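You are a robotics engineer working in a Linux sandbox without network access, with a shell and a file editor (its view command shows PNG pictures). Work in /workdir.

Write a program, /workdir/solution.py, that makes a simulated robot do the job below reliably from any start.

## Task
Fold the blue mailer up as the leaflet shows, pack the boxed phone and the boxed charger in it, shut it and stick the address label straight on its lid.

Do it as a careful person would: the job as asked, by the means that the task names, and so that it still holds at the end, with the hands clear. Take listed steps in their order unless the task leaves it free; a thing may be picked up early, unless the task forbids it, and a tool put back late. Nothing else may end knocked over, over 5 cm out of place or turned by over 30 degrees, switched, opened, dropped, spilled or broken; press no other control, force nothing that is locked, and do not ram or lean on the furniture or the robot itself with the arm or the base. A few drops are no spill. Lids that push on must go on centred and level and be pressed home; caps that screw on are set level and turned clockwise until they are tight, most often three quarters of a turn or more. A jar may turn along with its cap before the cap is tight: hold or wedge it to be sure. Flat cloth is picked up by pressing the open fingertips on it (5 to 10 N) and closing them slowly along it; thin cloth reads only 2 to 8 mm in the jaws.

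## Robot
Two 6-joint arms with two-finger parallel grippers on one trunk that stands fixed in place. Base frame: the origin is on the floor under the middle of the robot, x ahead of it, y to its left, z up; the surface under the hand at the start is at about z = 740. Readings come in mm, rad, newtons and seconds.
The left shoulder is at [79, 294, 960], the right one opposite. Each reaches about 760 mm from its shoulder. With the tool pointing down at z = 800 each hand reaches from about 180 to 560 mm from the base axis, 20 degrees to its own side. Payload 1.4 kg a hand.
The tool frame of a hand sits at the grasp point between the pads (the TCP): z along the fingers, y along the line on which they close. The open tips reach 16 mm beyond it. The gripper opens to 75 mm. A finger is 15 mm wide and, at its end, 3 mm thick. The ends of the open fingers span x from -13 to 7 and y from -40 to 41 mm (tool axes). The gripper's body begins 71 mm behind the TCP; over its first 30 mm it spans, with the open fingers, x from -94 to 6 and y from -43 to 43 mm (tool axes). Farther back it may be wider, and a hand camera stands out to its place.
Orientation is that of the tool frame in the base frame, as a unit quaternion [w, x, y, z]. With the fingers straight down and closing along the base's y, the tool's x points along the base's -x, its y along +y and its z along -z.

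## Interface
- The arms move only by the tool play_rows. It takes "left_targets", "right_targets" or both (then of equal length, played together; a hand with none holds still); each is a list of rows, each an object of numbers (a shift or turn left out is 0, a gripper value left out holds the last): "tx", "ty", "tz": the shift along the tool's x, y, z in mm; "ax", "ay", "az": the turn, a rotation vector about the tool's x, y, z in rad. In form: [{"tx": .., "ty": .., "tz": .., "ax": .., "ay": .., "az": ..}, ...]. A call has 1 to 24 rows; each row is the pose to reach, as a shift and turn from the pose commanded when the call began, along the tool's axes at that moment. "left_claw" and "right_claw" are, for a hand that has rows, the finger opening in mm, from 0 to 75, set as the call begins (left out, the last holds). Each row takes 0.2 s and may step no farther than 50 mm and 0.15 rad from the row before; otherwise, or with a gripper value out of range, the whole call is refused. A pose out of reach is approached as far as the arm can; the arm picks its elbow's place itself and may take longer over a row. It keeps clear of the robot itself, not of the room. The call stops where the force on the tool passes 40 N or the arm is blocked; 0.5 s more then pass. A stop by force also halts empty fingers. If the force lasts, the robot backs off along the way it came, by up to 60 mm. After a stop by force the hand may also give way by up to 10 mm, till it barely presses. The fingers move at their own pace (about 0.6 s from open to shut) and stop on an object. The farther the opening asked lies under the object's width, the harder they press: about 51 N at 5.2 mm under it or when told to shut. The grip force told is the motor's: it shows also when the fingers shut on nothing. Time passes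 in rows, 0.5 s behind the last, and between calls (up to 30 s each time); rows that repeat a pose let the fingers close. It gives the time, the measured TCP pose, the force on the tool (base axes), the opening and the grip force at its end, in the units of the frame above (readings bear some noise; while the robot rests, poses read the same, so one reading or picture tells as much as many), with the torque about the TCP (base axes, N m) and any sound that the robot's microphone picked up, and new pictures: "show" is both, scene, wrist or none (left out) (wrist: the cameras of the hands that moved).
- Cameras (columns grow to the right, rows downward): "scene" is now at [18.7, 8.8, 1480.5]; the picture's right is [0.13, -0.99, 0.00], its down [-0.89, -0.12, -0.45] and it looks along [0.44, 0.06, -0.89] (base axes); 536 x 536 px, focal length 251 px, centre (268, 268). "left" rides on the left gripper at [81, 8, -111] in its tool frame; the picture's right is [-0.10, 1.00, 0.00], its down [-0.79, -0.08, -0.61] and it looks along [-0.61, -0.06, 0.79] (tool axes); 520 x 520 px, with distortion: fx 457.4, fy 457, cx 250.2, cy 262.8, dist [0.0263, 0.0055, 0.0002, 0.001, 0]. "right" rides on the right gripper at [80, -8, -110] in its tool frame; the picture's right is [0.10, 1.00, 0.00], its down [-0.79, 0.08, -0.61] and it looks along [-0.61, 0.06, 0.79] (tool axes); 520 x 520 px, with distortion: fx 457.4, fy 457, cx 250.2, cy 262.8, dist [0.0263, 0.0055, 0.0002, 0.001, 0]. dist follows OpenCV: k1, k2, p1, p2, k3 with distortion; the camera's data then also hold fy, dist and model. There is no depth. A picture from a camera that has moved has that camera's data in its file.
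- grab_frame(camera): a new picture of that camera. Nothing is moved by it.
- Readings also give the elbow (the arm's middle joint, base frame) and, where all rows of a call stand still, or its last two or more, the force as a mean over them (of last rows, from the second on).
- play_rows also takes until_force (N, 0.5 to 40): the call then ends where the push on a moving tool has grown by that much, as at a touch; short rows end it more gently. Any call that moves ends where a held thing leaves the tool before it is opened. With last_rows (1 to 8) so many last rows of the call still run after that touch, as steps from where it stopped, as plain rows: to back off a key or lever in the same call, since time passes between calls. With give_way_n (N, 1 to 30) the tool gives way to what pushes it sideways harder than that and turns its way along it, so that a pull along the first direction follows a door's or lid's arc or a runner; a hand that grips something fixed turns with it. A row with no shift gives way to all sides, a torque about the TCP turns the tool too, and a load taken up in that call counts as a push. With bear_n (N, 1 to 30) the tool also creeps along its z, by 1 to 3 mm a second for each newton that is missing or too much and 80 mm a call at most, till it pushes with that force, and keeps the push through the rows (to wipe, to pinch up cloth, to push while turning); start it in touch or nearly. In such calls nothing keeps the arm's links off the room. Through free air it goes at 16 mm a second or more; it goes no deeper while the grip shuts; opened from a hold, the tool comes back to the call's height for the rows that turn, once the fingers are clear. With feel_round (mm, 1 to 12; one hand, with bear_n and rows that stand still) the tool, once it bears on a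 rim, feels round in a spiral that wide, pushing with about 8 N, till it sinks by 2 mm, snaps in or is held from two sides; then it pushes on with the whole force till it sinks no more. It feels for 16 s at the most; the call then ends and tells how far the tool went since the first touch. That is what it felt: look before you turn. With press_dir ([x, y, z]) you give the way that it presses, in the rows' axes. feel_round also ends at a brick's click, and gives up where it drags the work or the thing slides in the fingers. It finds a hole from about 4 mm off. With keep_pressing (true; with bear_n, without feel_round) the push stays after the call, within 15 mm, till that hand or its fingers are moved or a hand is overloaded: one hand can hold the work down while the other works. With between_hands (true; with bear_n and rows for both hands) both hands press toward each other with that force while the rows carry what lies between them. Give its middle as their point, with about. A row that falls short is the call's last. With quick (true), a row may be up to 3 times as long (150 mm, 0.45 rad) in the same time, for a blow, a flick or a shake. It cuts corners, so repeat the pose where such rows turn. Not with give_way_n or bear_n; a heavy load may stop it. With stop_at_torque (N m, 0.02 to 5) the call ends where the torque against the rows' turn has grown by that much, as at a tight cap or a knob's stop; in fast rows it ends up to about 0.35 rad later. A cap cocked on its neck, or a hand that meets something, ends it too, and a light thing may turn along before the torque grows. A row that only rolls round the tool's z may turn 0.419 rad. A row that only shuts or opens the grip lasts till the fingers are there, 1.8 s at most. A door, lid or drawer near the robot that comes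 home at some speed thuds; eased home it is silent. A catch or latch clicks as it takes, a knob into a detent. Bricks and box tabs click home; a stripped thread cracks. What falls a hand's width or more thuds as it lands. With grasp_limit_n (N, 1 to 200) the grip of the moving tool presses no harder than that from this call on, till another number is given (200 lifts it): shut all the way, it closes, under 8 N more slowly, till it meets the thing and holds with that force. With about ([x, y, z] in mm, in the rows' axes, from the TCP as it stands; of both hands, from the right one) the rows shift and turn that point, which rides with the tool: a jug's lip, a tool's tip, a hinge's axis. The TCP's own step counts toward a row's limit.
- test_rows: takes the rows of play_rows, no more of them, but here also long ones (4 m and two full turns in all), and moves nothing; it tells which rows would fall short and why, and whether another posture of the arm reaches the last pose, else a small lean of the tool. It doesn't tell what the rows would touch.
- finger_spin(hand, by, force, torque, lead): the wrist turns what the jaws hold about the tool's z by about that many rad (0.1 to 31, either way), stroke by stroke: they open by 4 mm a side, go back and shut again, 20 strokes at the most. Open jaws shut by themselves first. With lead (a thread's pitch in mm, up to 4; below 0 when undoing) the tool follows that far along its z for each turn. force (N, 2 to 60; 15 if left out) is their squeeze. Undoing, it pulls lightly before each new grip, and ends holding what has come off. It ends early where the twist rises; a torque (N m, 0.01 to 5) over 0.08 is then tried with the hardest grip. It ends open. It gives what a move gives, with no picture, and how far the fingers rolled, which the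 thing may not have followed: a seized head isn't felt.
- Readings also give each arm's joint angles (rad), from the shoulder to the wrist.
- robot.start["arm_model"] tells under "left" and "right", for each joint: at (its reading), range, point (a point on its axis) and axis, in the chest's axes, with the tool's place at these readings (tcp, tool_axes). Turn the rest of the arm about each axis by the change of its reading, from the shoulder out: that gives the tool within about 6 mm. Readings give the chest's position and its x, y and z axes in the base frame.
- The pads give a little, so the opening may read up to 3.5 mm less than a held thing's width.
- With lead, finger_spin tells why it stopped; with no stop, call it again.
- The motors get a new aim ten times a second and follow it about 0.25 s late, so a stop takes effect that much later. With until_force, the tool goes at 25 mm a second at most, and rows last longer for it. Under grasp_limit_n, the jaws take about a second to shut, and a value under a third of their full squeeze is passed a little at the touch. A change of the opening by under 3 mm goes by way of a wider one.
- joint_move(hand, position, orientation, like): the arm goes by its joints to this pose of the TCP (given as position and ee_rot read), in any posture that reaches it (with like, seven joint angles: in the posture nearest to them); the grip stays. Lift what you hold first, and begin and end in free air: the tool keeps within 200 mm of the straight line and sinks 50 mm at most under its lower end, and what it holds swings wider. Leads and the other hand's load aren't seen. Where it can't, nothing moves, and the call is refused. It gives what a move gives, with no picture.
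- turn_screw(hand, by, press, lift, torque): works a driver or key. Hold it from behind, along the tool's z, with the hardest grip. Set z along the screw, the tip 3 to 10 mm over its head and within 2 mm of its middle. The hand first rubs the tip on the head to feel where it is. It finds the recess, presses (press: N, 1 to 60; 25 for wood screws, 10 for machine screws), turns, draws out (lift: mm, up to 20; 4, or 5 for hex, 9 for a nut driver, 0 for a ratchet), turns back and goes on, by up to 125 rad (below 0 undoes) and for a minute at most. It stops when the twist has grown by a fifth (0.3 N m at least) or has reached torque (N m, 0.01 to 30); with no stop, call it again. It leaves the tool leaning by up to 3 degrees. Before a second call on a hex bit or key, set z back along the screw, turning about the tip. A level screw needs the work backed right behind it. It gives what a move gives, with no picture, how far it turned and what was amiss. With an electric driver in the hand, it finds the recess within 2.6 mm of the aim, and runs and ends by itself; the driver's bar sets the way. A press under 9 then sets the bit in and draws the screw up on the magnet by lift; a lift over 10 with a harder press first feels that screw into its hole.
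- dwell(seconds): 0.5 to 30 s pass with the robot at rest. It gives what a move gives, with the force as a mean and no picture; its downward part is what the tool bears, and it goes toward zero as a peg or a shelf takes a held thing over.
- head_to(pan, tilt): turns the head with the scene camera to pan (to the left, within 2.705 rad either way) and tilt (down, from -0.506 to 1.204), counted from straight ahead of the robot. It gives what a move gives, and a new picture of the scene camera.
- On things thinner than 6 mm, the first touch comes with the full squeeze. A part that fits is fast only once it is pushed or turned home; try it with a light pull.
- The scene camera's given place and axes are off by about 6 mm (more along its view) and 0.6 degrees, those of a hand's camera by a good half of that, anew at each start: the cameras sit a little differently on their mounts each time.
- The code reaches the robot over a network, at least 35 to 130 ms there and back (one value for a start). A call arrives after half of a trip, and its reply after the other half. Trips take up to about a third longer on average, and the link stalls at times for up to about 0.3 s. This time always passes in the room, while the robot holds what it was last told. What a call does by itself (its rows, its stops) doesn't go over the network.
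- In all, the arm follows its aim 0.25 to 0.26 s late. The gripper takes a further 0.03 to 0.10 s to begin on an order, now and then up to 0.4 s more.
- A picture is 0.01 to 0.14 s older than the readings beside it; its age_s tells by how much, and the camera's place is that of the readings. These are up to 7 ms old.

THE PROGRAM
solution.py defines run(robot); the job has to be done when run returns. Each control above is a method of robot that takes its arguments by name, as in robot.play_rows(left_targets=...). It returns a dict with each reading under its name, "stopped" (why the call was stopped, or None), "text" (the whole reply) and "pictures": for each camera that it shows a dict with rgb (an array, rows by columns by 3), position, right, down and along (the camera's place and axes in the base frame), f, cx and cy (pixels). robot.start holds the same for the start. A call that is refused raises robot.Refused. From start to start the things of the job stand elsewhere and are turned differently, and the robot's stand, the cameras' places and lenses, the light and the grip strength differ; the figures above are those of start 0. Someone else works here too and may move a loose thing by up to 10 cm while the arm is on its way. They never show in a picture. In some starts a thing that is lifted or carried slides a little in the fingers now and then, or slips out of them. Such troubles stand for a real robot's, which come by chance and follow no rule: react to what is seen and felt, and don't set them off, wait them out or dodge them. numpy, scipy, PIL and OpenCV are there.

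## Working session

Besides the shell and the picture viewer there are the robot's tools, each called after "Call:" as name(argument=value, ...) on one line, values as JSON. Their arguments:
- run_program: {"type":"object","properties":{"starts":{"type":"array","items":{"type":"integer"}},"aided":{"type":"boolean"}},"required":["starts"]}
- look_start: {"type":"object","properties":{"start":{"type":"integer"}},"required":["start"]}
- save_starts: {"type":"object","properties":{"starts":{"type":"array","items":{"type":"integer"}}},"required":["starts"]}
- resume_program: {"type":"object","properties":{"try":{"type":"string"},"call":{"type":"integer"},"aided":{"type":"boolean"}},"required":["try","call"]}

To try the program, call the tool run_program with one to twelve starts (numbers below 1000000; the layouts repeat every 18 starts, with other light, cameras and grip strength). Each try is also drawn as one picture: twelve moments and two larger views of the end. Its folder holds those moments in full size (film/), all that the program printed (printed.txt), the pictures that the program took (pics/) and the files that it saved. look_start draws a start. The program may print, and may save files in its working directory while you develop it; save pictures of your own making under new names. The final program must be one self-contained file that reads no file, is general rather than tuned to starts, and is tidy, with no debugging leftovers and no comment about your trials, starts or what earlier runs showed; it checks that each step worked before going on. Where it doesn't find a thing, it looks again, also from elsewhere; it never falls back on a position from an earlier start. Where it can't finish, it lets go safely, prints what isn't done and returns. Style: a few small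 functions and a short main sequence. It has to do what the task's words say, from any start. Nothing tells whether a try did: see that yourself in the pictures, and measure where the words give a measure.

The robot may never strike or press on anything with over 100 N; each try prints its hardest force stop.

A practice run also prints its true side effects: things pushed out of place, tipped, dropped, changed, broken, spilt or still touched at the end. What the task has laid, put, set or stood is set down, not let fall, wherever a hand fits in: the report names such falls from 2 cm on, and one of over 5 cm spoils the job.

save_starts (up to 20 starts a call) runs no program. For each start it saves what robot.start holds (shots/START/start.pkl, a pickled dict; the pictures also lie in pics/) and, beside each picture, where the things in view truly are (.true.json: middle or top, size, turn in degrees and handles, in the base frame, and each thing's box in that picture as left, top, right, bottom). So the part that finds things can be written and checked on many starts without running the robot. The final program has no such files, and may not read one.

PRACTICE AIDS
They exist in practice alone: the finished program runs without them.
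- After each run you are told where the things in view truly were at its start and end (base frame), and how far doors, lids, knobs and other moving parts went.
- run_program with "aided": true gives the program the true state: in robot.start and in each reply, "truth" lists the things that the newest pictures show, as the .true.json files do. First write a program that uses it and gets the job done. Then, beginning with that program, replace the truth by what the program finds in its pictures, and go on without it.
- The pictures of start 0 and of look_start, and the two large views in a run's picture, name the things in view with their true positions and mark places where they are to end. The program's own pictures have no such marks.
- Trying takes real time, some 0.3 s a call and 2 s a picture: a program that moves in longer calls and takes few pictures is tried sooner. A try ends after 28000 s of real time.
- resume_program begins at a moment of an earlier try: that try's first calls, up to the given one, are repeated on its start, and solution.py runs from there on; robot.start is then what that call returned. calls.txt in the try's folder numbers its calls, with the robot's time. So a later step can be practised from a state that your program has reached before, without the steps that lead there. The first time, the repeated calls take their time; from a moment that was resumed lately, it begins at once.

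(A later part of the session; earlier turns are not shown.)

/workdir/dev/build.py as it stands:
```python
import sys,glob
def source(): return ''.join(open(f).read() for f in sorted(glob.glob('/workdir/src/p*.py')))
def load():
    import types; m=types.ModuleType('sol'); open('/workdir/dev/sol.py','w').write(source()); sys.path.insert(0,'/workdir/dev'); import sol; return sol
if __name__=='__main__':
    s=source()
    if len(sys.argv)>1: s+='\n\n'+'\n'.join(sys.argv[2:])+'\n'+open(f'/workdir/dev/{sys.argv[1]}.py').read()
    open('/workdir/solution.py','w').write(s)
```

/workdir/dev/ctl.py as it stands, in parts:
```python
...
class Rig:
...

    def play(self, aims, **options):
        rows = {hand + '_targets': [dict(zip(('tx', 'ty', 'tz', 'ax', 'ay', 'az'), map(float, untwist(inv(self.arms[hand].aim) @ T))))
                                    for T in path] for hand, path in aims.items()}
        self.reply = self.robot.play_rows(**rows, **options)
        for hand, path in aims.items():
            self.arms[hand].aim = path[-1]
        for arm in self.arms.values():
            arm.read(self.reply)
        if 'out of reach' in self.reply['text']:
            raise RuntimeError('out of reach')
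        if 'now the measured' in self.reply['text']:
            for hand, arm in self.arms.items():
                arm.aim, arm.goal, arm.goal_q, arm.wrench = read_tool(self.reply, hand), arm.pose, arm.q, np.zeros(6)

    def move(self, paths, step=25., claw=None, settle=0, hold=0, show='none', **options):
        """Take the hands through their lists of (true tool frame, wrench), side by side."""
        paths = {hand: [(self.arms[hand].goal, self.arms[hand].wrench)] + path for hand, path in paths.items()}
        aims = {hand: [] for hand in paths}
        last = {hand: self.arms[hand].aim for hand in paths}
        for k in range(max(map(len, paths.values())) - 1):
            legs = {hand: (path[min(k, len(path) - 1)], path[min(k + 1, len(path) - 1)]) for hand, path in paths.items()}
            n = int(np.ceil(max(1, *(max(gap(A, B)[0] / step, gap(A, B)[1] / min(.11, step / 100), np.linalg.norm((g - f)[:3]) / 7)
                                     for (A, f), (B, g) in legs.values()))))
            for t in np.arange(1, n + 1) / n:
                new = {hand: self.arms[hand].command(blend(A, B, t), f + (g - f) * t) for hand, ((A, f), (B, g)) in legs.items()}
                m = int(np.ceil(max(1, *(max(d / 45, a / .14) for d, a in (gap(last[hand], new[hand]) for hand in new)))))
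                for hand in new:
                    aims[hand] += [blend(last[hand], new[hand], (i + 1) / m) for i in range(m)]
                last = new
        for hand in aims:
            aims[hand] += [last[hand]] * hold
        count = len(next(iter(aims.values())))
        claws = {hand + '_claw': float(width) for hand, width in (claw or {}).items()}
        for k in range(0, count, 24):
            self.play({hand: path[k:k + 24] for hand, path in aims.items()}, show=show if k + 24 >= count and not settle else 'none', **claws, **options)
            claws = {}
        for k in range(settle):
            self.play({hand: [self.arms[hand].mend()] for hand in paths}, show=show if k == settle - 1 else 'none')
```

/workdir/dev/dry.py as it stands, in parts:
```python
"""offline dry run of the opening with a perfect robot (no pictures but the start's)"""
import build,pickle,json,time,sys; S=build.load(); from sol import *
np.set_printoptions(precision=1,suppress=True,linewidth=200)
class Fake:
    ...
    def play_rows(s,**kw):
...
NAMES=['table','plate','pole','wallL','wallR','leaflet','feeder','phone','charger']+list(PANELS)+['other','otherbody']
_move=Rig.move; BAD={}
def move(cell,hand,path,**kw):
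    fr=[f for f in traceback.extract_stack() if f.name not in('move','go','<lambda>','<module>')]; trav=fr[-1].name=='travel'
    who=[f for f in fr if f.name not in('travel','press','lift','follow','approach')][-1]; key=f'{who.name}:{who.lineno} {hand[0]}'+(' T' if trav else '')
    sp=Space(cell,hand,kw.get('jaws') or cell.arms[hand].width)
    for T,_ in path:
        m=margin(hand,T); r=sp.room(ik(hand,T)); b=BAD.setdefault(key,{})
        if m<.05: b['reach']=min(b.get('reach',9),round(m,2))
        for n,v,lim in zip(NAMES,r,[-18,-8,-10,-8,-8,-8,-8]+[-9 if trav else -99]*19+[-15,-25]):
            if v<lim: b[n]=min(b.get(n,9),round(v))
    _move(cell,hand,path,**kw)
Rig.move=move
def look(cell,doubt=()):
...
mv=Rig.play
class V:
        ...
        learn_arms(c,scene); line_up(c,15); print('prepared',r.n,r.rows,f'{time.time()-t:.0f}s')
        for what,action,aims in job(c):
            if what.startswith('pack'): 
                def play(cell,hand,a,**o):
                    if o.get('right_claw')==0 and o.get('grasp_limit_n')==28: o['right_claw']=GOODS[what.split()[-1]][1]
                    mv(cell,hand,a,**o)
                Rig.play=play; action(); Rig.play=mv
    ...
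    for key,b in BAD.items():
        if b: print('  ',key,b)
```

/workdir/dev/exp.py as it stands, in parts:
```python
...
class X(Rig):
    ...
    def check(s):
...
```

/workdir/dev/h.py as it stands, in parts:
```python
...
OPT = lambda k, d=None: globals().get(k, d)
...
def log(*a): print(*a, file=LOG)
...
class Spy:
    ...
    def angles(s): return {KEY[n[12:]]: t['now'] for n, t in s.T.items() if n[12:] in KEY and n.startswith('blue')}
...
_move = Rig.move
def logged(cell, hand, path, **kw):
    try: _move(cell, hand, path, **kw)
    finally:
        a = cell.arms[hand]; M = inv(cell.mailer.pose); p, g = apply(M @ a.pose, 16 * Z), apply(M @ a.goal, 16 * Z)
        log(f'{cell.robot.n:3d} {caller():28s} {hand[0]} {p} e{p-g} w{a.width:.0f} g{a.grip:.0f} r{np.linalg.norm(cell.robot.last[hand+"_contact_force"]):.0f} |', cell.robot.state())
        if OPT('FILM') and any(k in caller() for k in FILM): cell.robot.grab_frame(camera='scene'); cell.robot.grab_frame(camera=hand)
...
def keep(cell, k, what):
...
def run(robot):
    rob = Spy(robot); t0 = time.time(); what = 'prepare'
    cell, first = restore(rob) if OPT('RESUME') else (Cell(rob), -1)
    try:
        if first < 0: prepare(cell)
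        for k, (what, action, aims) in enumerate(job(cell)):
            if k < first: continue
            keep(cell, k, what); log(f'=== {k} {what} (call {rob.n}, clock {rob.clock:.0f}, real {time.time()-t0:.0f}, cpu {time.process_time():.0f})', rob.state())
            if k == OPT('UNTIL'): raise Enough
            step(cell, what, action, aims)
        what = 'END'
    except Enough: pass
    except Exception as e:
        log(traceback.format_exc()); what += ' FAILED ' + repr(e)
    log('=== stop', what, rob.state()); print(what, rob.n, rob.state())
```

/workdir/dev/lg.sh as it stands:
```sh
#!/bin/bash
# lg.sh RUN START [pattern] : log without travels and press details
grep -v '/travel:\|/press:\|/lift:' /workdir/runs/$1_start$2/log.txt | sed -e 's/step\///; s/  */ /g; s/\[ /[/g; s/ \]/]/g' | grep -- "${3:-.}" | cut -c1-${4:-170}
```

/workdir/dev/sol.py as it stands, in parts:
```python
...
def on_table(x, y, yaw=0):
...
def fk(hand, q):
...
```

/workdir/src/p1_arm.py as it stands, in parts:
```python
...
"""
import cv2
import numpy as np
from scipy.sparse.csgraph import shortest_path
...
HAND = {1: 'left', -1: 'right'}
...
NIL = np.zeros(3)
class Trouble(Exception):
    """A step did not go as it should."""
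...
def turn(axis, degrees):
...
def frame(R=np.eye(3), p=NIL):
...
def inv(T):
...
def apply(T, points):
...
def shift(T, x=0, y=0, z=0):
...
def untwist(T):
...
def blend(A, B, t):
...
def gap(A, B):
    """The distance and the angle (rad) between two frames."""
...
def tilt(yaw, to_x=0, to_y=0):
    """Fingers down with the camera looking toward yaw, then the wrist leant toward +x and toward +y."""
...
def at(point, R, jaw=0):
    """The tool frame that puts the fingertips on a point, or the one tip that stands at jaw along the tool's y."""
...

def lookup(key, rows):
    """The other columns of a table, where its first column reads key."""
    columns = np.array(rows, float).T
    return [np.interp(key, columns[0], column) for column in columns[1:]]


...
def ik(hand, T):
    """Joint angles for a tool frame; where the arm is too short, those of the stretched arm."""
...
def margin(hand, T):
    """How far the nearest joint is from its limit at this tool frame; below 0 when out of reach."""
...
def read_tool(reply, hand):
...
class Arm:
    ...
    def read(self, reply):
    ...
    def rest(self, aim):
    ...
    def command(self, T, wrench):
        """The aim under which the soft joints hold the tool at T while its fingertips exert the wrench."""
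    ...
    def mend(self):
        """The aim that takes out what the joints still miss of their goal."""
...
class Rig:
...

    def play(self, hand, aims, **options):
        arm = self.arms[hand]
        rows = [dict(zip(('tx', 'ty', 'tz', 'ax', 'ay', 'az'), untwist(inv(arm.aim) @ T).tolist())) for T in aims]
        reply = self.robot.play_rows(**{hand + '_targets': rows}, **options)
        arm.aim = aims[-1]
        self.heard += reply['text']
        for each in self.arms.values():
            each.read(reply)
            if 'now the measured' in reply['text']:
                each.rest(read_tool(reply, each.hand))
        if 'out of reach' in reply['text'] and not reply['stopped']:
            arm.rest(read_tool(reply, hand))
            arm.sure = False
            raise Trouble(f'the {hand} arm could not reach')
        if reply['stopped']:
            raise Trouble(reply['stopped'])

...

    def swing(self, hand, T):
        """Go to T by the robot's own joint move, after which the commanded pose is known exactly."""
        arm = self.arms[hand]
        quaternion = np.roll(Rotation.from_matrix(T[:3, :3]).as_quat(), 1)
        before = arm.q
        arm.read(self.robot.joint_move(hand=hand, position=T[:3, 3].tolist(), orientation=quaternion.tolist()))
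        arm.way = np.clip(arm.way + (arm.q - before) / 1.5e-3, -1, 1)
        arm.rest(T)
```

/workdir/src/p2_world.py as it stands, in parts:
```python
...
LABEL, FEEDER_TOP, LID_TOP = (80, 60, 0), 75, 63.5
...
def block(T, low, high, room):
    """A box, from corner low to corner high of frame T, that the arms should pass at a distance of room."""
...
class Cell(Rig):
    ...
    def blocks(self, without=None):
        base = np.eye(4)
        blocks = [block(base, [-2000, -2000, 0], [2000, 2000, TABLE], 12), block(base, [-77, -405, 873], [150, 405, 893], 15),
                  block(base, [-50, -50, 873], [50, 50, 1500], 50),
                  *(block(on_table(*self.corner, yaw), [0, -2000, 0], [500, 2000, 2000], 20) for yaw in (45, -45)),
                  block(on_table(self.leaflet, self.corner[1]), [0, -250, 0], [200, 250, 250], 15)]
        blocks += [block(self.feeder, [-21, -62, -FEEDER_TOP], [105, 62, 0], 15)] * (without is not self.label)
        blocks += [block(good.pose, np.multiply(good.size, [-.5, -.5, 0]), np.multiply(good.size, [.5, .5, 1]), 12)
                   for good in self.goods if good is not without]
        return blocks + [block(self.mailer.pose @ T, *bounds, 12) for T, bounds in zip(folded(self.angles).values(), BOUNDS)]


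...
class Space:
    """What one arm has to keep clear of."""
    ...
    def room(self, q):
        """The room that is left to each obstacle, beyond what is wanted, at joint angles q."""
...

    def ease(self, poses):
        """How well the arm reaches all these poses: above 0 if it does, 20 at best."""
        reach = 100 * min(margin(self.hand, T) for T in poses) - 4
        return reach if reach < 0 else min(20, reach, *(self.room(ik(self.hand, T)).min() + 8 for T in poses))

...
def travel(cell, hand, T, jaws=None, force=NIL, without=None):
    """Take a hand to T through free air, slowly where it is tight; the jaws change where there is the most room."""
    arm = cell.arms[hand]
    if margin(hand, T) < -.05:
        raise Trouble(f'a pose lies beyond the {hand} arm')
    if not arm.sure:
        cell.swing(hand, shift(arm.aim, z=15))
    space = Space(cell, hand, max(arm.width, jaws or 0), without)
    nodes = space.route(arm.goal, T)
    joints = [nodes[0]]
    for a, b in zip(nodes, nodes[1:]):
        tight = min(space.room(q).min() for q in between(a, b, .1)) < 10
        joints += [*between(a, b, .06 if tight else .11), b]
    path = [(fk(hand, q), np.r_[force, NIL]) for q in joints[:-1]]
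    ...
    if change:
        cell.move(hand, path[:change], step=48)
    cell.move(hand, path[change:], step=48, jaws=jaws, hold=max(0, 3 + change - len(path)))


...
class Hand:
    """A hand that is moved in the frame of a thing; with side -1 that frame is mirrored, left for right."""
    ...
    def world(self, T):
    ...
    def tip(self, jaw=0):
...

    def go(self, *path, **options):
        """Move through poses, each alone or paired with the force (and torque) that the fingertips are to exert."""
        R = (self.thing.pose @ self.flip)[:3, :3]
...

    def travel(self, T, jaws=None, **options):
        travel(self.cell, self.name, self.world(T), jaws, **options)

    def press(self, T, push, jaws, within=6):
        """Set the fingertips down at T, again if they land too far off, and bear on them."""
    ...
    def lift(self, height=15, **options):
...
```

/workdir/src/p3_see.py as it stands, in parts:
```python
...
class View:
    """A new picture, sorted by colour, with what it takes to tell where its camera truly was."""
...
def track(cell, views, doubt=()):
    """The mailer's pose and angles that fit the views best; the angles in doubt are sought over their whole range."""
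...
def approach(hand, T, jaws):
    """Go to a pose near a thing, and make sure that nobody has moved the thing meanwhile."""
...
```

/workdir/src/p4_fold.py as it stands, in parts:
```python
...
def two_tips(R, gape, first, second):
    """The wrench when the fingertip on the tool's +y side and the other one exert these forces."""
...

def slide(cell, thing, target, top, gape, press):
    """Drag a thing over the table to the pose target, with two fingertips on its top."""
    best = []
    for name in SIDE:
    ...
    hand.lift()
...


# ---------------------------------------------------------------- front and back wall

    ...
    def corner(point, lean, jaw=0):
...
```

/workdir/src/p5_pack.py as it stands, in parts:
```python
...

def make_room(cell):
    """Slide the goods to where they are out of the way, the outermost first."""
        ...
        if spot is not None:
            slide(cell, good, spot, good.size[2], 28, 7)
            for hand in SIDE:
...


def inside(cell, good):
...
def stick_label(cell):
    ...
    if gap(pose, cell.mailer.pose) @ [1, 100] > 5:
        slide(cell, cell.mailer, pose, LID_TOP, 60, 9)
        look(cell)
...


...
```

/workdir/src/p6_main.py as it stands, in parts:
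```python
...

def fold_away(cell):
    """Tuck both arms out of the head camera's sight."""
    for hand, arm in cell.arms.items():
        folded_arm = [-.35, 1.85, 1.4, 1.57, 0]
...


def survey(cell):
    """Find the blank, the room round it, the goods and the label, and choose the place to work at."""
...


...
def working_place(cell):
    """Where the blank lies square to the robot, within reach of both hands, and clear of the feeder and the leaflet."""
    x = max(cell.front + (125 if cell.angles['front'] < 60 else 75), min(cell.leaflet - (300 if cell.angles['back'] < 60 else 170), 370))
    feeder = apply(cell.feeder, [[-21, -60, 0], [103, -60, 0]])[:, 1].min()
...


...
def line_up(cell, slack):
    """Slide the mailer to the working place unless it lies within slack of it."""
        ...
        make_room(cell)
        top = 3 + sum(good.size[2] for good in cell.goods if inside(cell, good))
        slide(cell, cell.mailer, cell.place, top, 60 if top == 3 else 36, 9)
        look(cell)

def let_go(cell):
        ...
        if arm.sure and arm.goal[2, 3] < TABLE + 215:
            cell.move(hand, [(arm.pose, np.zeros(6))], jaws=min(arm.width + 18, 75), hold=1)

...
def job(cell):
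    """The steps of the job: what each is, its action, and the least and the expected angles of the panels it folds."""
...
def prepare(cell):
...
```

```bash
cd /workdir
python3 - <<'E'
s=open('dev/build.py').read()
s=s.replace("open(f'/workdir/dev/{sys.argv[1]}.py').read()","''.join(open(f'/workdir/dev/{n}.py').read() for n in sys.argv[1].split(','))")
open('dev/build.py','w').write(s)

s=open('src/p1_arm.py').read()
a=s.index("    def play(self, hand, aims"); b=s.index("    def swing(")
s=s[:a]+'''    def play(self, aims, **options):
        """Command a list of poses for one hand, or for each."""
        for hand, poses in aims.items():
            arm = self.arms[hand]
            options[hand + '_targets'] = [dict(zip(('tx', 'ty', 'tz', 'ax', 'ay', 'az'), untwist(inv(arm.aim) @ T).tolist())) for T in poses]
        reply = self.robot.play_rows(**options)
        self.heard += reply['text']
        short = 'out of reach' in reply['text'] and not reply['stopped']
        for hand, arm in self.arms.items():
            arm.read(reply)
            arm.aim = aims.get(hand, [arm.aim])[-1]
            if 'now the measured' in reply['text']:
                arm.rest(read_tool(reply, hand))
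            elif short and hand in aims:
                arm.rest(read_tool(reply, hand))
                arm.sure = False
        if short or reply['stopped']:
            raise Trouble(reply['stopped'] or 'an arm could not reach')

    def move(self, paths, step=10, jaws=None, hold=0, settle=0, grip=200):
        """Take one hand, or both in step, through lists of (true tool frame, wrench), by at most step mm a row."""
        arms = [self.arms[hand] for hand in paths]
        if min(margin(hand, T) for hand, path in paths.items() for T, _ in path) < -.15:
            raise Trouble('a pose lies beyond the arm')
        aims = [[arm.aim for arm in arms]]
        for ends in zip(*paths.values()):
            legs = [(arm, arm.goal, arm.wrench, *end) for arm, end in zip(arms, ends)]
            rows = max(max(1, *gap(A, B) / [step, min(.13, step / 100)], np.linalg.norm((g - f)[:3]) / 7) for _, A, f, B, g in legs)
            for t in fractions(rows):
                pairs = list(zip(aims[-1], [arm.command(blend(A, B, t), f + (g - f) * t) for arm, A, f, B, g in legs]))
                aims += [[blend(*pair, part) for pair in pairs] for part in fractions(max(max(1, *gap(*pair) / [49, .148]) for pair in pairs))]
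        aims += aims[-1:] * hold
        options = {} if jaws is None else {'grasp_limit_n': float(grip), **{hand + '_claw': float(jaws) for hand in paths}}
        for k in range(1, len(aims), 24):
            self.play(dict(zip(paths, zip(*aims[k:k + 24]))), **options)
        for _ in range(settle):
            self.play({arm.hand: [arm.mend()] for arm in arms})

'''+s[b:]
s=s.replace('''def lookup(key, rows):''','''def fractions(count):
    count = int(np.ceil(count - 1e-6))
    return np.arange(1, count + 1) / count


def lookup(key, rows):''')
open('src/p1_arm.py','w').write(s)

s=open('src/p2_world.py').read()
s=s.replace("cell.move(hand, path[:change], step=48)","cell.move({hand: path[:change]}, step=48)").replace("cell.move(hand, path[change:], step=48","cell.move({hand: path[change:]}, step=48")
a=s.index("    def go(self, *path"); b=s.index("    def travel(self, T")
s=s[:a]+'''    def path(self, *items):
        """Poses, each alone or paired with the force (and torque) that the fingertips are to exert, in the base frame."""
        R = (self.thing.pose @ self.flip)[:3, :3]
        pairs = [item if isinstance(item, tuple) else (item, NIL) for item in items]
        return [(self.world(T), np.r_[R @ push[:3], self.flip[1, 1] * R @ np.r_[push, NIL][3:6]]) for T, push in pairs]

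    def go(self, *items, **options):
        self.cell.move({self.name: self.path(*items)}, **options)

'''+s[b:]
open('src/p2_world.py','w').write(s)

s=open('src/p4_fold.py').read()
a=s.index("def slide(cell, thing"); b=s.index("# ---------------------------------------------------------------- front and back")
s=s[:a]+'''def side_touch(cell, side, target):
    """How a hand best puts its shut fingertips to its own side of the mailer, so as to go along with it to target."""
    flat, space = cell.angles['outer', side] < 45, Space(cell, HAND[side], 0)
    hand, options = Hand(cell, HAND[side], side), []
    space.other = space.other + 1000 * np.r_[Z, 0]
    for x, yaw, to_x, to_y in product((0, 30, -30), (0, -45, 45, -90, 90), (0, -15, 15, 30), (10, 25)):
        T = at([x, 226, 0] if flat else [x / 2, 98, 22], tilt(yaw, to_x, to_y))
        options.append((abs(x) / 20 + abs(yaw) / 30 + abs(to_x) / 10 + abs(to_y - (10 if flat else 25)) / 10, T))
    best = -np.inf, None
    for cost, T in sorted(options, key=lambda option: option[0]):
        near = hand.flip @ shift(T, 0, 14, 20) @ hand.flip
        if 8 - cost > best[0]:
            ease = min(8, space.ease([cell.mailer.pose @ near]), space.ease([target @ near], fixed=True))
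            best = max(best, (ease - cost, T), key=lambda option: option[0])
    return hand, best[1]


def slide_mailer(cell, target):
    """Take the mailer between the fingertips of both hands and slide it over the table to the pose target."""
    def together(path, **options):
        cell.move({hand.name: hand.path(*path(T, -1.5 * Z * (T[2, 3] < 25), hand.flip @ way @ hand.flip)) for hand, T in touches}, **options)

    def carried_by(T, down, D):
        along = apply(D, T[:3, 3]) - T[:3, 3]
        rub = down + .6 * down[2] * -along / (np.linalg.norm(along) + 3)
        return [(blend(np.eye(4), D, t) @ T, rub - 3 * blend(np.eye(4), D, t)[:3, 1]) for t in (.05, .25, .5, .75, 1)]

    touches, way = [side_touch(cell, side, target) for side in (1, -1)], inv(cell.mailer.pose) @ target
    for hand, T in touches:
        approach(hand, shift(T, 0, 14, 20), 0)
    together(lambda T, down, D: [shift(T, 0, 14, 6)], settle=1)
    together(lambda T, down, D: [(shift(T, 0, 13, -1), down), (shift(T, z=-1), down - Y), (T, down - 3 * Y)], step=4)
    together(carried_by, step=12, hold=1)
    cell.mailer.pose = target
    together(lambda T, down, D: [(T, down), shift(T, 0, 14, 2), shift(T, 0, 18, 25)], step=8)


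'''+s[b:]
open('src/p4_fold.py','w').write(s)

s=open('src/p1_arm.py').read()
s=s.replace('"""\nimport cv2','"""\nfrom itertools import product\n\nimport cv2')
open('src/p1_arm.py','w').write(s)

s=open('src/p2_world.py').read()
s=s.replace('''    def ease(self, poses):
        """How well the arm reaches all these poses: above 0 if it does, 20 at best."""
        reach = 100 * min(margin(self.hand, T) for T in poses) - 4
        return reach if reach < 0 else min(20, reach, *(self.room(ik(self.hand, T)).min() + 8 for T in poses))''','''    def ease(self, poses, fixed=False):
        """How well the arm reaches all these poses, among all things or the fixed ones: above 0 if it does, 20 at best."""
        reach = 100 * min(margin(self.hand, T) for T in poses) - 4
        return reach if reach < 0 else min(20, reach, *(self.room(ik(self.hand, T))[:7 if fixed else None].min() + 8 for T in poses))''')
open('src/p2_world.py','w').write(s)

s=open('src/p5_pack.py').read()
s=s.replace('''def make_room(cell):''','''def slide_good(cell, good, target):
    """Drag a good over the table to the pose target, with a fingertip on its top."""
    space, options = Space(cell, 'right', 0, without=good), []
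    for lean, yaw in product((0, -15, 15, -30), range(0, 360, 45)):
        T = at([0, 0, good.size[2] + abs(lean) / 10], turn(Z, yaw) @ tilt(0, lean))
        options.append((min(space.ease([shift(pose @ T, z=z) for pose in (good.pose, target) for z in (25, 60)]), 12) - abs(lean) / 10, T))
    hand, T, way = Hand(cell, 'right', thing=good), max(options, key=lambda option: option[0])[1], inv(good.pose) @ target
    hand.press(T, -7 * Z, 28)
    push = 3 * way[:3, 3] / np.linalg.norm(way[:3, 3]) - 7 * Z
    hand.go((blend(T, way @ T, .1), push), (way @ T, push), step=10)
    hand.lift()
    good.pose = target


def make_room(cell):''').replace("slide(cell, good, spot, good.size[2], 28, 7)","slide_good(cell, good, spot)").replace("slide(cell, cell.mailer, pose, LID_TOP, 60, 9)","slide_mailer(cell, pose)")
open('src/p5_pack.py','w').write(s)

s=open('src/p6_main.py').read()
s=s.replace('''        top = 3 + sum(good.size[2] for good in cell.goods if inside(cell, good))
        slide(cell, cell.mailer, cell.place, top, 60 if top == 3 else 36, 9)
''','''        slide_mailer(cell, cell.place)
''').replace("cell.move(hand, [(arm.pose, np.zeros(6))], jaws","cell.move({hand: [(arm.pose, np.zeros(6))]}, jaws").replace("(125 if cell.angles['front'] < 60 else 75)","95").replace("(300 if","(305 if")
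open('src/p6_main.py','w').write(s)

s=open('dev/h.py').read()
s=s.replace('''def logged(cell, hand, path, **kw):
    try: _move(cell, hand, path, **kw)
    finally:
''','''def logged(cell, paths, **kw):
    try: _move(cell, paths, **kw)
    finally:
      for hand in paths:
''').replace("        if first < 0: prepare(cell)\n","        if first < 0: prepare(cell)\n        if OPT('experiment'): keep(cell, max(first, 0), 'exp'); log('=== exp', rob.n); experiment(cell); raise Enough\n")
open('dev/h.py','w').write(s)
s=open('dev/dry.py').read()
s=s.replace("def move(cell,hand,path,**kw):\n","def move(cell,paths,**kw):\n    for h,p in paths.items(): check(cell,h,p,**kw)\n    _move(cell,paths,**kw)\ndef check(cell,hand,path,**kw):\n").replace("    _move(cell,hand,path,**kw)\n","").replace("not in('move','go',","not in('move','check','together','go',")
s=s.replace("def play(cell,hand,a,**o)","def play(cell,a,**o)").replace("mv(cell,hand,a,**o)","mv(cell,a,**o)")
s=s.replace("        for what,action,aims in job(c):\n","        for what,action,aims in list(job(c))[:int(os.environ.get('N',99))]:\n            line_up(c,30)\n").replace("import build,","import os,build,")
s=s.replace("        if b: print('  ',key,b)","        b={k:v for k,v in b.items() if k in NAMES[1:9]+['reach'] or v<-30}\n        if b: print('  ',key,' '.join(f'{k}:{v}' for k,v in b.items()))")
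open('dev/dry.py','w').write(s)
E
cd dev; (N=2 timeout 500 python3 dry.py 1 4 6 8 9 15 > /tmp/a.txt &  N=2 timeout 500 python3 dry.py 2 5 11 12 13 16 > /tmp/b.txt; wait); cut -c1-200 /tmp/a.txt /tmp/b.txt
```

```text
start 1 [476. 256.] -8 -> [371.  60.]
prepared 60 688 12s
calls 91 rows 929 16s
   learn_arms:1458 r T wallR:-46
   slide_mailer:914 l T feeder:-26
   slide_mailer:915 l feeder:-12
   slide_mailer:916 l feeder:-18
start 4 [449.1  -8.2] -16 -> [370.  25.]
prepared 59 691 11s
calls 90 rows 931 16s
start 6 [360.  68.] 33 -> [320.  60.]
prepared 41 578 10s
calls 73 rows 850 14s
   learn_arms:1458 r T wallR:-14
   slide_mailer:917 l feeder:-17
   slide_mailer:919 l feeder:-18
start 8 [456.2 102.6] 19 -> [376.2  60. ]
prepared 49 565 10s
calls 80 rows 806 14s
start 9 [325.9  35.5] -30 -> [330.9   0.8]
prepared 59 677 11s
calls 91 rows 934 15s
   slide_mailer:917 l feeder:-14
start 15 [294.4  96.8] 37 -> [284.4  60. ]
prepared 44 583 11s
calls 78 rows 873 16s
   stand_by:770 l T plate:-10
   slide_mailer:917 l feeder:-18
   slide_mailer:919 l feeder:-16
   pry_front:948 l T plate:-21
   pry_front:949 l T plate:-17
   pry_front:956 l plate:-13
   raise_back:981 r T plate:-25
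   raise_back:982 r plate:-25
   raise_back:983 r plate:-14
start 2 [436. 136.] 16 -> [370.  60.]
prepared 58 622 11s
calls 89 rows 863 15s
start 5 [408. 112.] -30 -> [370.  60.]
prepared 62 780 15s
calls 94 rows 1046 19s
   stand_by:770 l T wallL:-8 reach:0.03
   learn_arms:1458 r T wallR:-44
   stand_by:770 r T wallR:-18
   slide_good:1280 r wallR:-18
   slide_good:1281 r wallR:-18
   slide_mailer:914 l T wallL:-132 reach:0.01
   slide_mailer:915 l reach:0.02 wallL:-132
   slide_mailer:916 l reach:0.05 wallL:-131
   slide_mailer:917 l wallL:-112
   raise_back:988 l wallL:-9
   raise_back:989 l wallL:-9
start 11 [368. 124.] -27 -> [358.  60.]
prepared 51 614 9s
calls 82 rows 870 13s
start 12 [389.9 112.5] 28 -> [354.9  60. ]
prepared 49 577 10s
calls 80 rows 834 15s
   slide_mailer:914 l T feeder:-19
   slide_mailer:916 l feeder:-8
start 13 [403.2  84.1] -10 -> [370.  60.]
prepared 51 587 10s
calls 82 rows 828 14s
start 16 [412.  52.] 36 -> [370.    5.9]
prepared 60 676 12s
calls 92 rows 916 15s
   slide_mailer:917 l feeder:-18
   slide_mailer:919 l feeder:-18
```

```bash
cd /workdir && python3 - <<'E'
import json
for k in range(18):
    t=json.load(open(f'shots/{k}/pics/000_scene.true.json')); t=t if isinstance(t,list) else t['things']
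    T={x['name']:x for x in t}
    if k==0: print([n for n in T if 'mailer' not in n])
    m=T['blue mailer']['centre']
    print(k,m[:2],[ (n,[round(v) for v in x['centre']],x.get('size'),x.get('yaw'),x.get('tilt')) for n,x in T.items() if 'leaf' in n or (k==0 and 'feeder' in n)])
E
```

```text
['boxed phone', 'boxed charger', 'address label', 'label feeder']
0 [376.0, 36.0] [('label feeder', [457, 384, 777], [120.0, 118.0, 75.0], -90.0, 0)]
1 [463.0, 248.0] []
2 [428.0, 134.0] []
3 [367.0, 50.0] []
4 [440.0, -14.0] []
5 [419.0, 102.0] []
6 [364.0, 65.0] []
7 [420.0, 10.0] []
8 [440.0, 92.0] []
9 [317.0, 37.0] []
10 [416.0, 26.0] []
11 [371.0, 120.0] []
12 [390.0, 119.0] []
13 [410.0, 77.0] []
14 [403.0, 11.0] []
15 [295.0, 89.0] []
16 [413.0, 56.0] []
17 [362.0, 111.0] []
```

View /workdir/runs/077_start6/film.png

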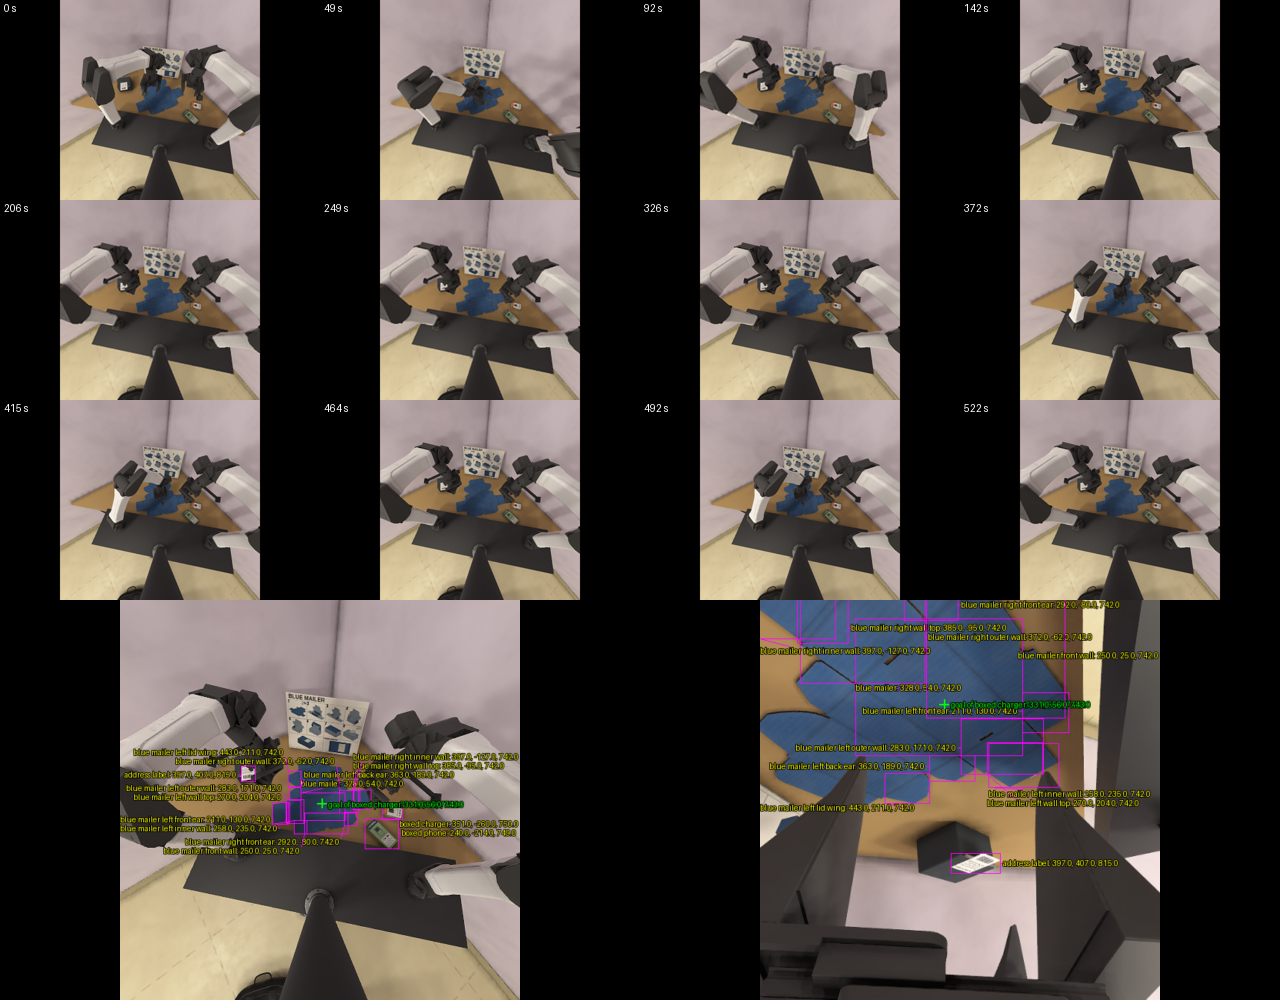

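```bash
cd /workdir && python3 - <<'E'
s=open('src/p2_world.py').read()
s=s.replace("block(on_table(self.leaflet, self.corner[1]), [0, -250, 0], [200, 250, 250], 15)]","block(on_table(self.leaflet, self.corner[1]) @ frame(turn(Y, 22)), [0, -250, 0], [200, 250, 260], 15)]")
open('src/p2_world.py','w').write(s)
s=open('src/p6_main.py').read()
s=s.replace("(305 if","(282 if")
a=s.index("def fold_away"); b=s.index("def survey")
s=s[:a]+'''def fold_away(cell, bearing):
    """Turn both arms, folded up, to a bearing: at -1.2 they are out of the head camera's sight."""
    for hand, arm in cell.arms.items():
        for first in [arm.q[0] / 2] * bool(arm.q[1] > -.2) + [bearing]:
            cell.swing(hand, fk(hand, [first, -.35, 1.85, 1.4, 1.57, 0]))


'''+s[b:]
s=s.replace('''    fold_away(cell)
    view = View(cell, 'scene')
''','''    fold_away(cell, -1.2)
    view = View(cell, 'scene')
    fold_away(cell, 0)
''')
open('src/p6_main.py','w').write(s)
s=open('src/p4_fold.py').read()
s=s.replace("(0, -15, 15, 30), (10, 25)):","(0, -15, 15, 30), (0, 10, 25)):")
open('src/p4_fold.py','w').write(s)
E
cat > dev/x_pry.py <<'E'
def experiment(cell):
    rob = cell.robot; out = []
    def lever(point, lean, gape, pin=0, lift=0):
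        R = tilt(-90, lean)
        return at(point, R, gape / 2), two_tips(R, 63, -(pin + lift) * Z, lift * turn(Y, lean) @ Z)
    pivot = lambda: np.r_[hand.tip(hand.arm.width / 2)[:2], 3]
    hand = Hand(cell, 'left')
    for rep in range(2):
      for grip, pin, outer, span in ((20, 17, 6, 59), (13, 17, 6, 59), (13, 17, 6, 70), (10, 17, 4, 70), (16, 22, 6, 64), (13, 20, 3, 64)):
        cell.mailer.pose = track(cell, [View(cell, 'scene'), View(cell, 'left')])[0]
        edge = np.array([-114.6, 45, 3])
        T, push = lever(edge + 70.5 * X, -3.5, 75, pin, -outer)
        hand.press(T, push, 75, within=4); x0 = pivot()[0]
        hand.go(lever(edge + span * X, -3.5, span, pin, -outer), jaws=43, grip=grip, hold=9); w0, x1 = hand.arm.width, pivot()[0]
        hand.go(lever(pivot(), 1, hand.arm.width, pin - 2, 1), lever(pivot(), 8, hand.arm.width, pin - 4, 5), step=4); w1, F = hand.arm.width, rob.angles()['front']
        log('PRY', grip, pin, outer, span, f'x0={x0:.0f} x1={x1:.0f} w0={w0:.1f} w1={w1:.1f} g={hand.arm.grip:.0f} F={F:.0f}')
        hand.go(lever(pivot(), 0, 70), jaws=72); hand.go(lever(edge + 70 * X + 60 * Z, 0, 70), step=20)
E
python3 dev/build.py h,x_pry "TRUTH=0"
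```

```text
(no output)
```

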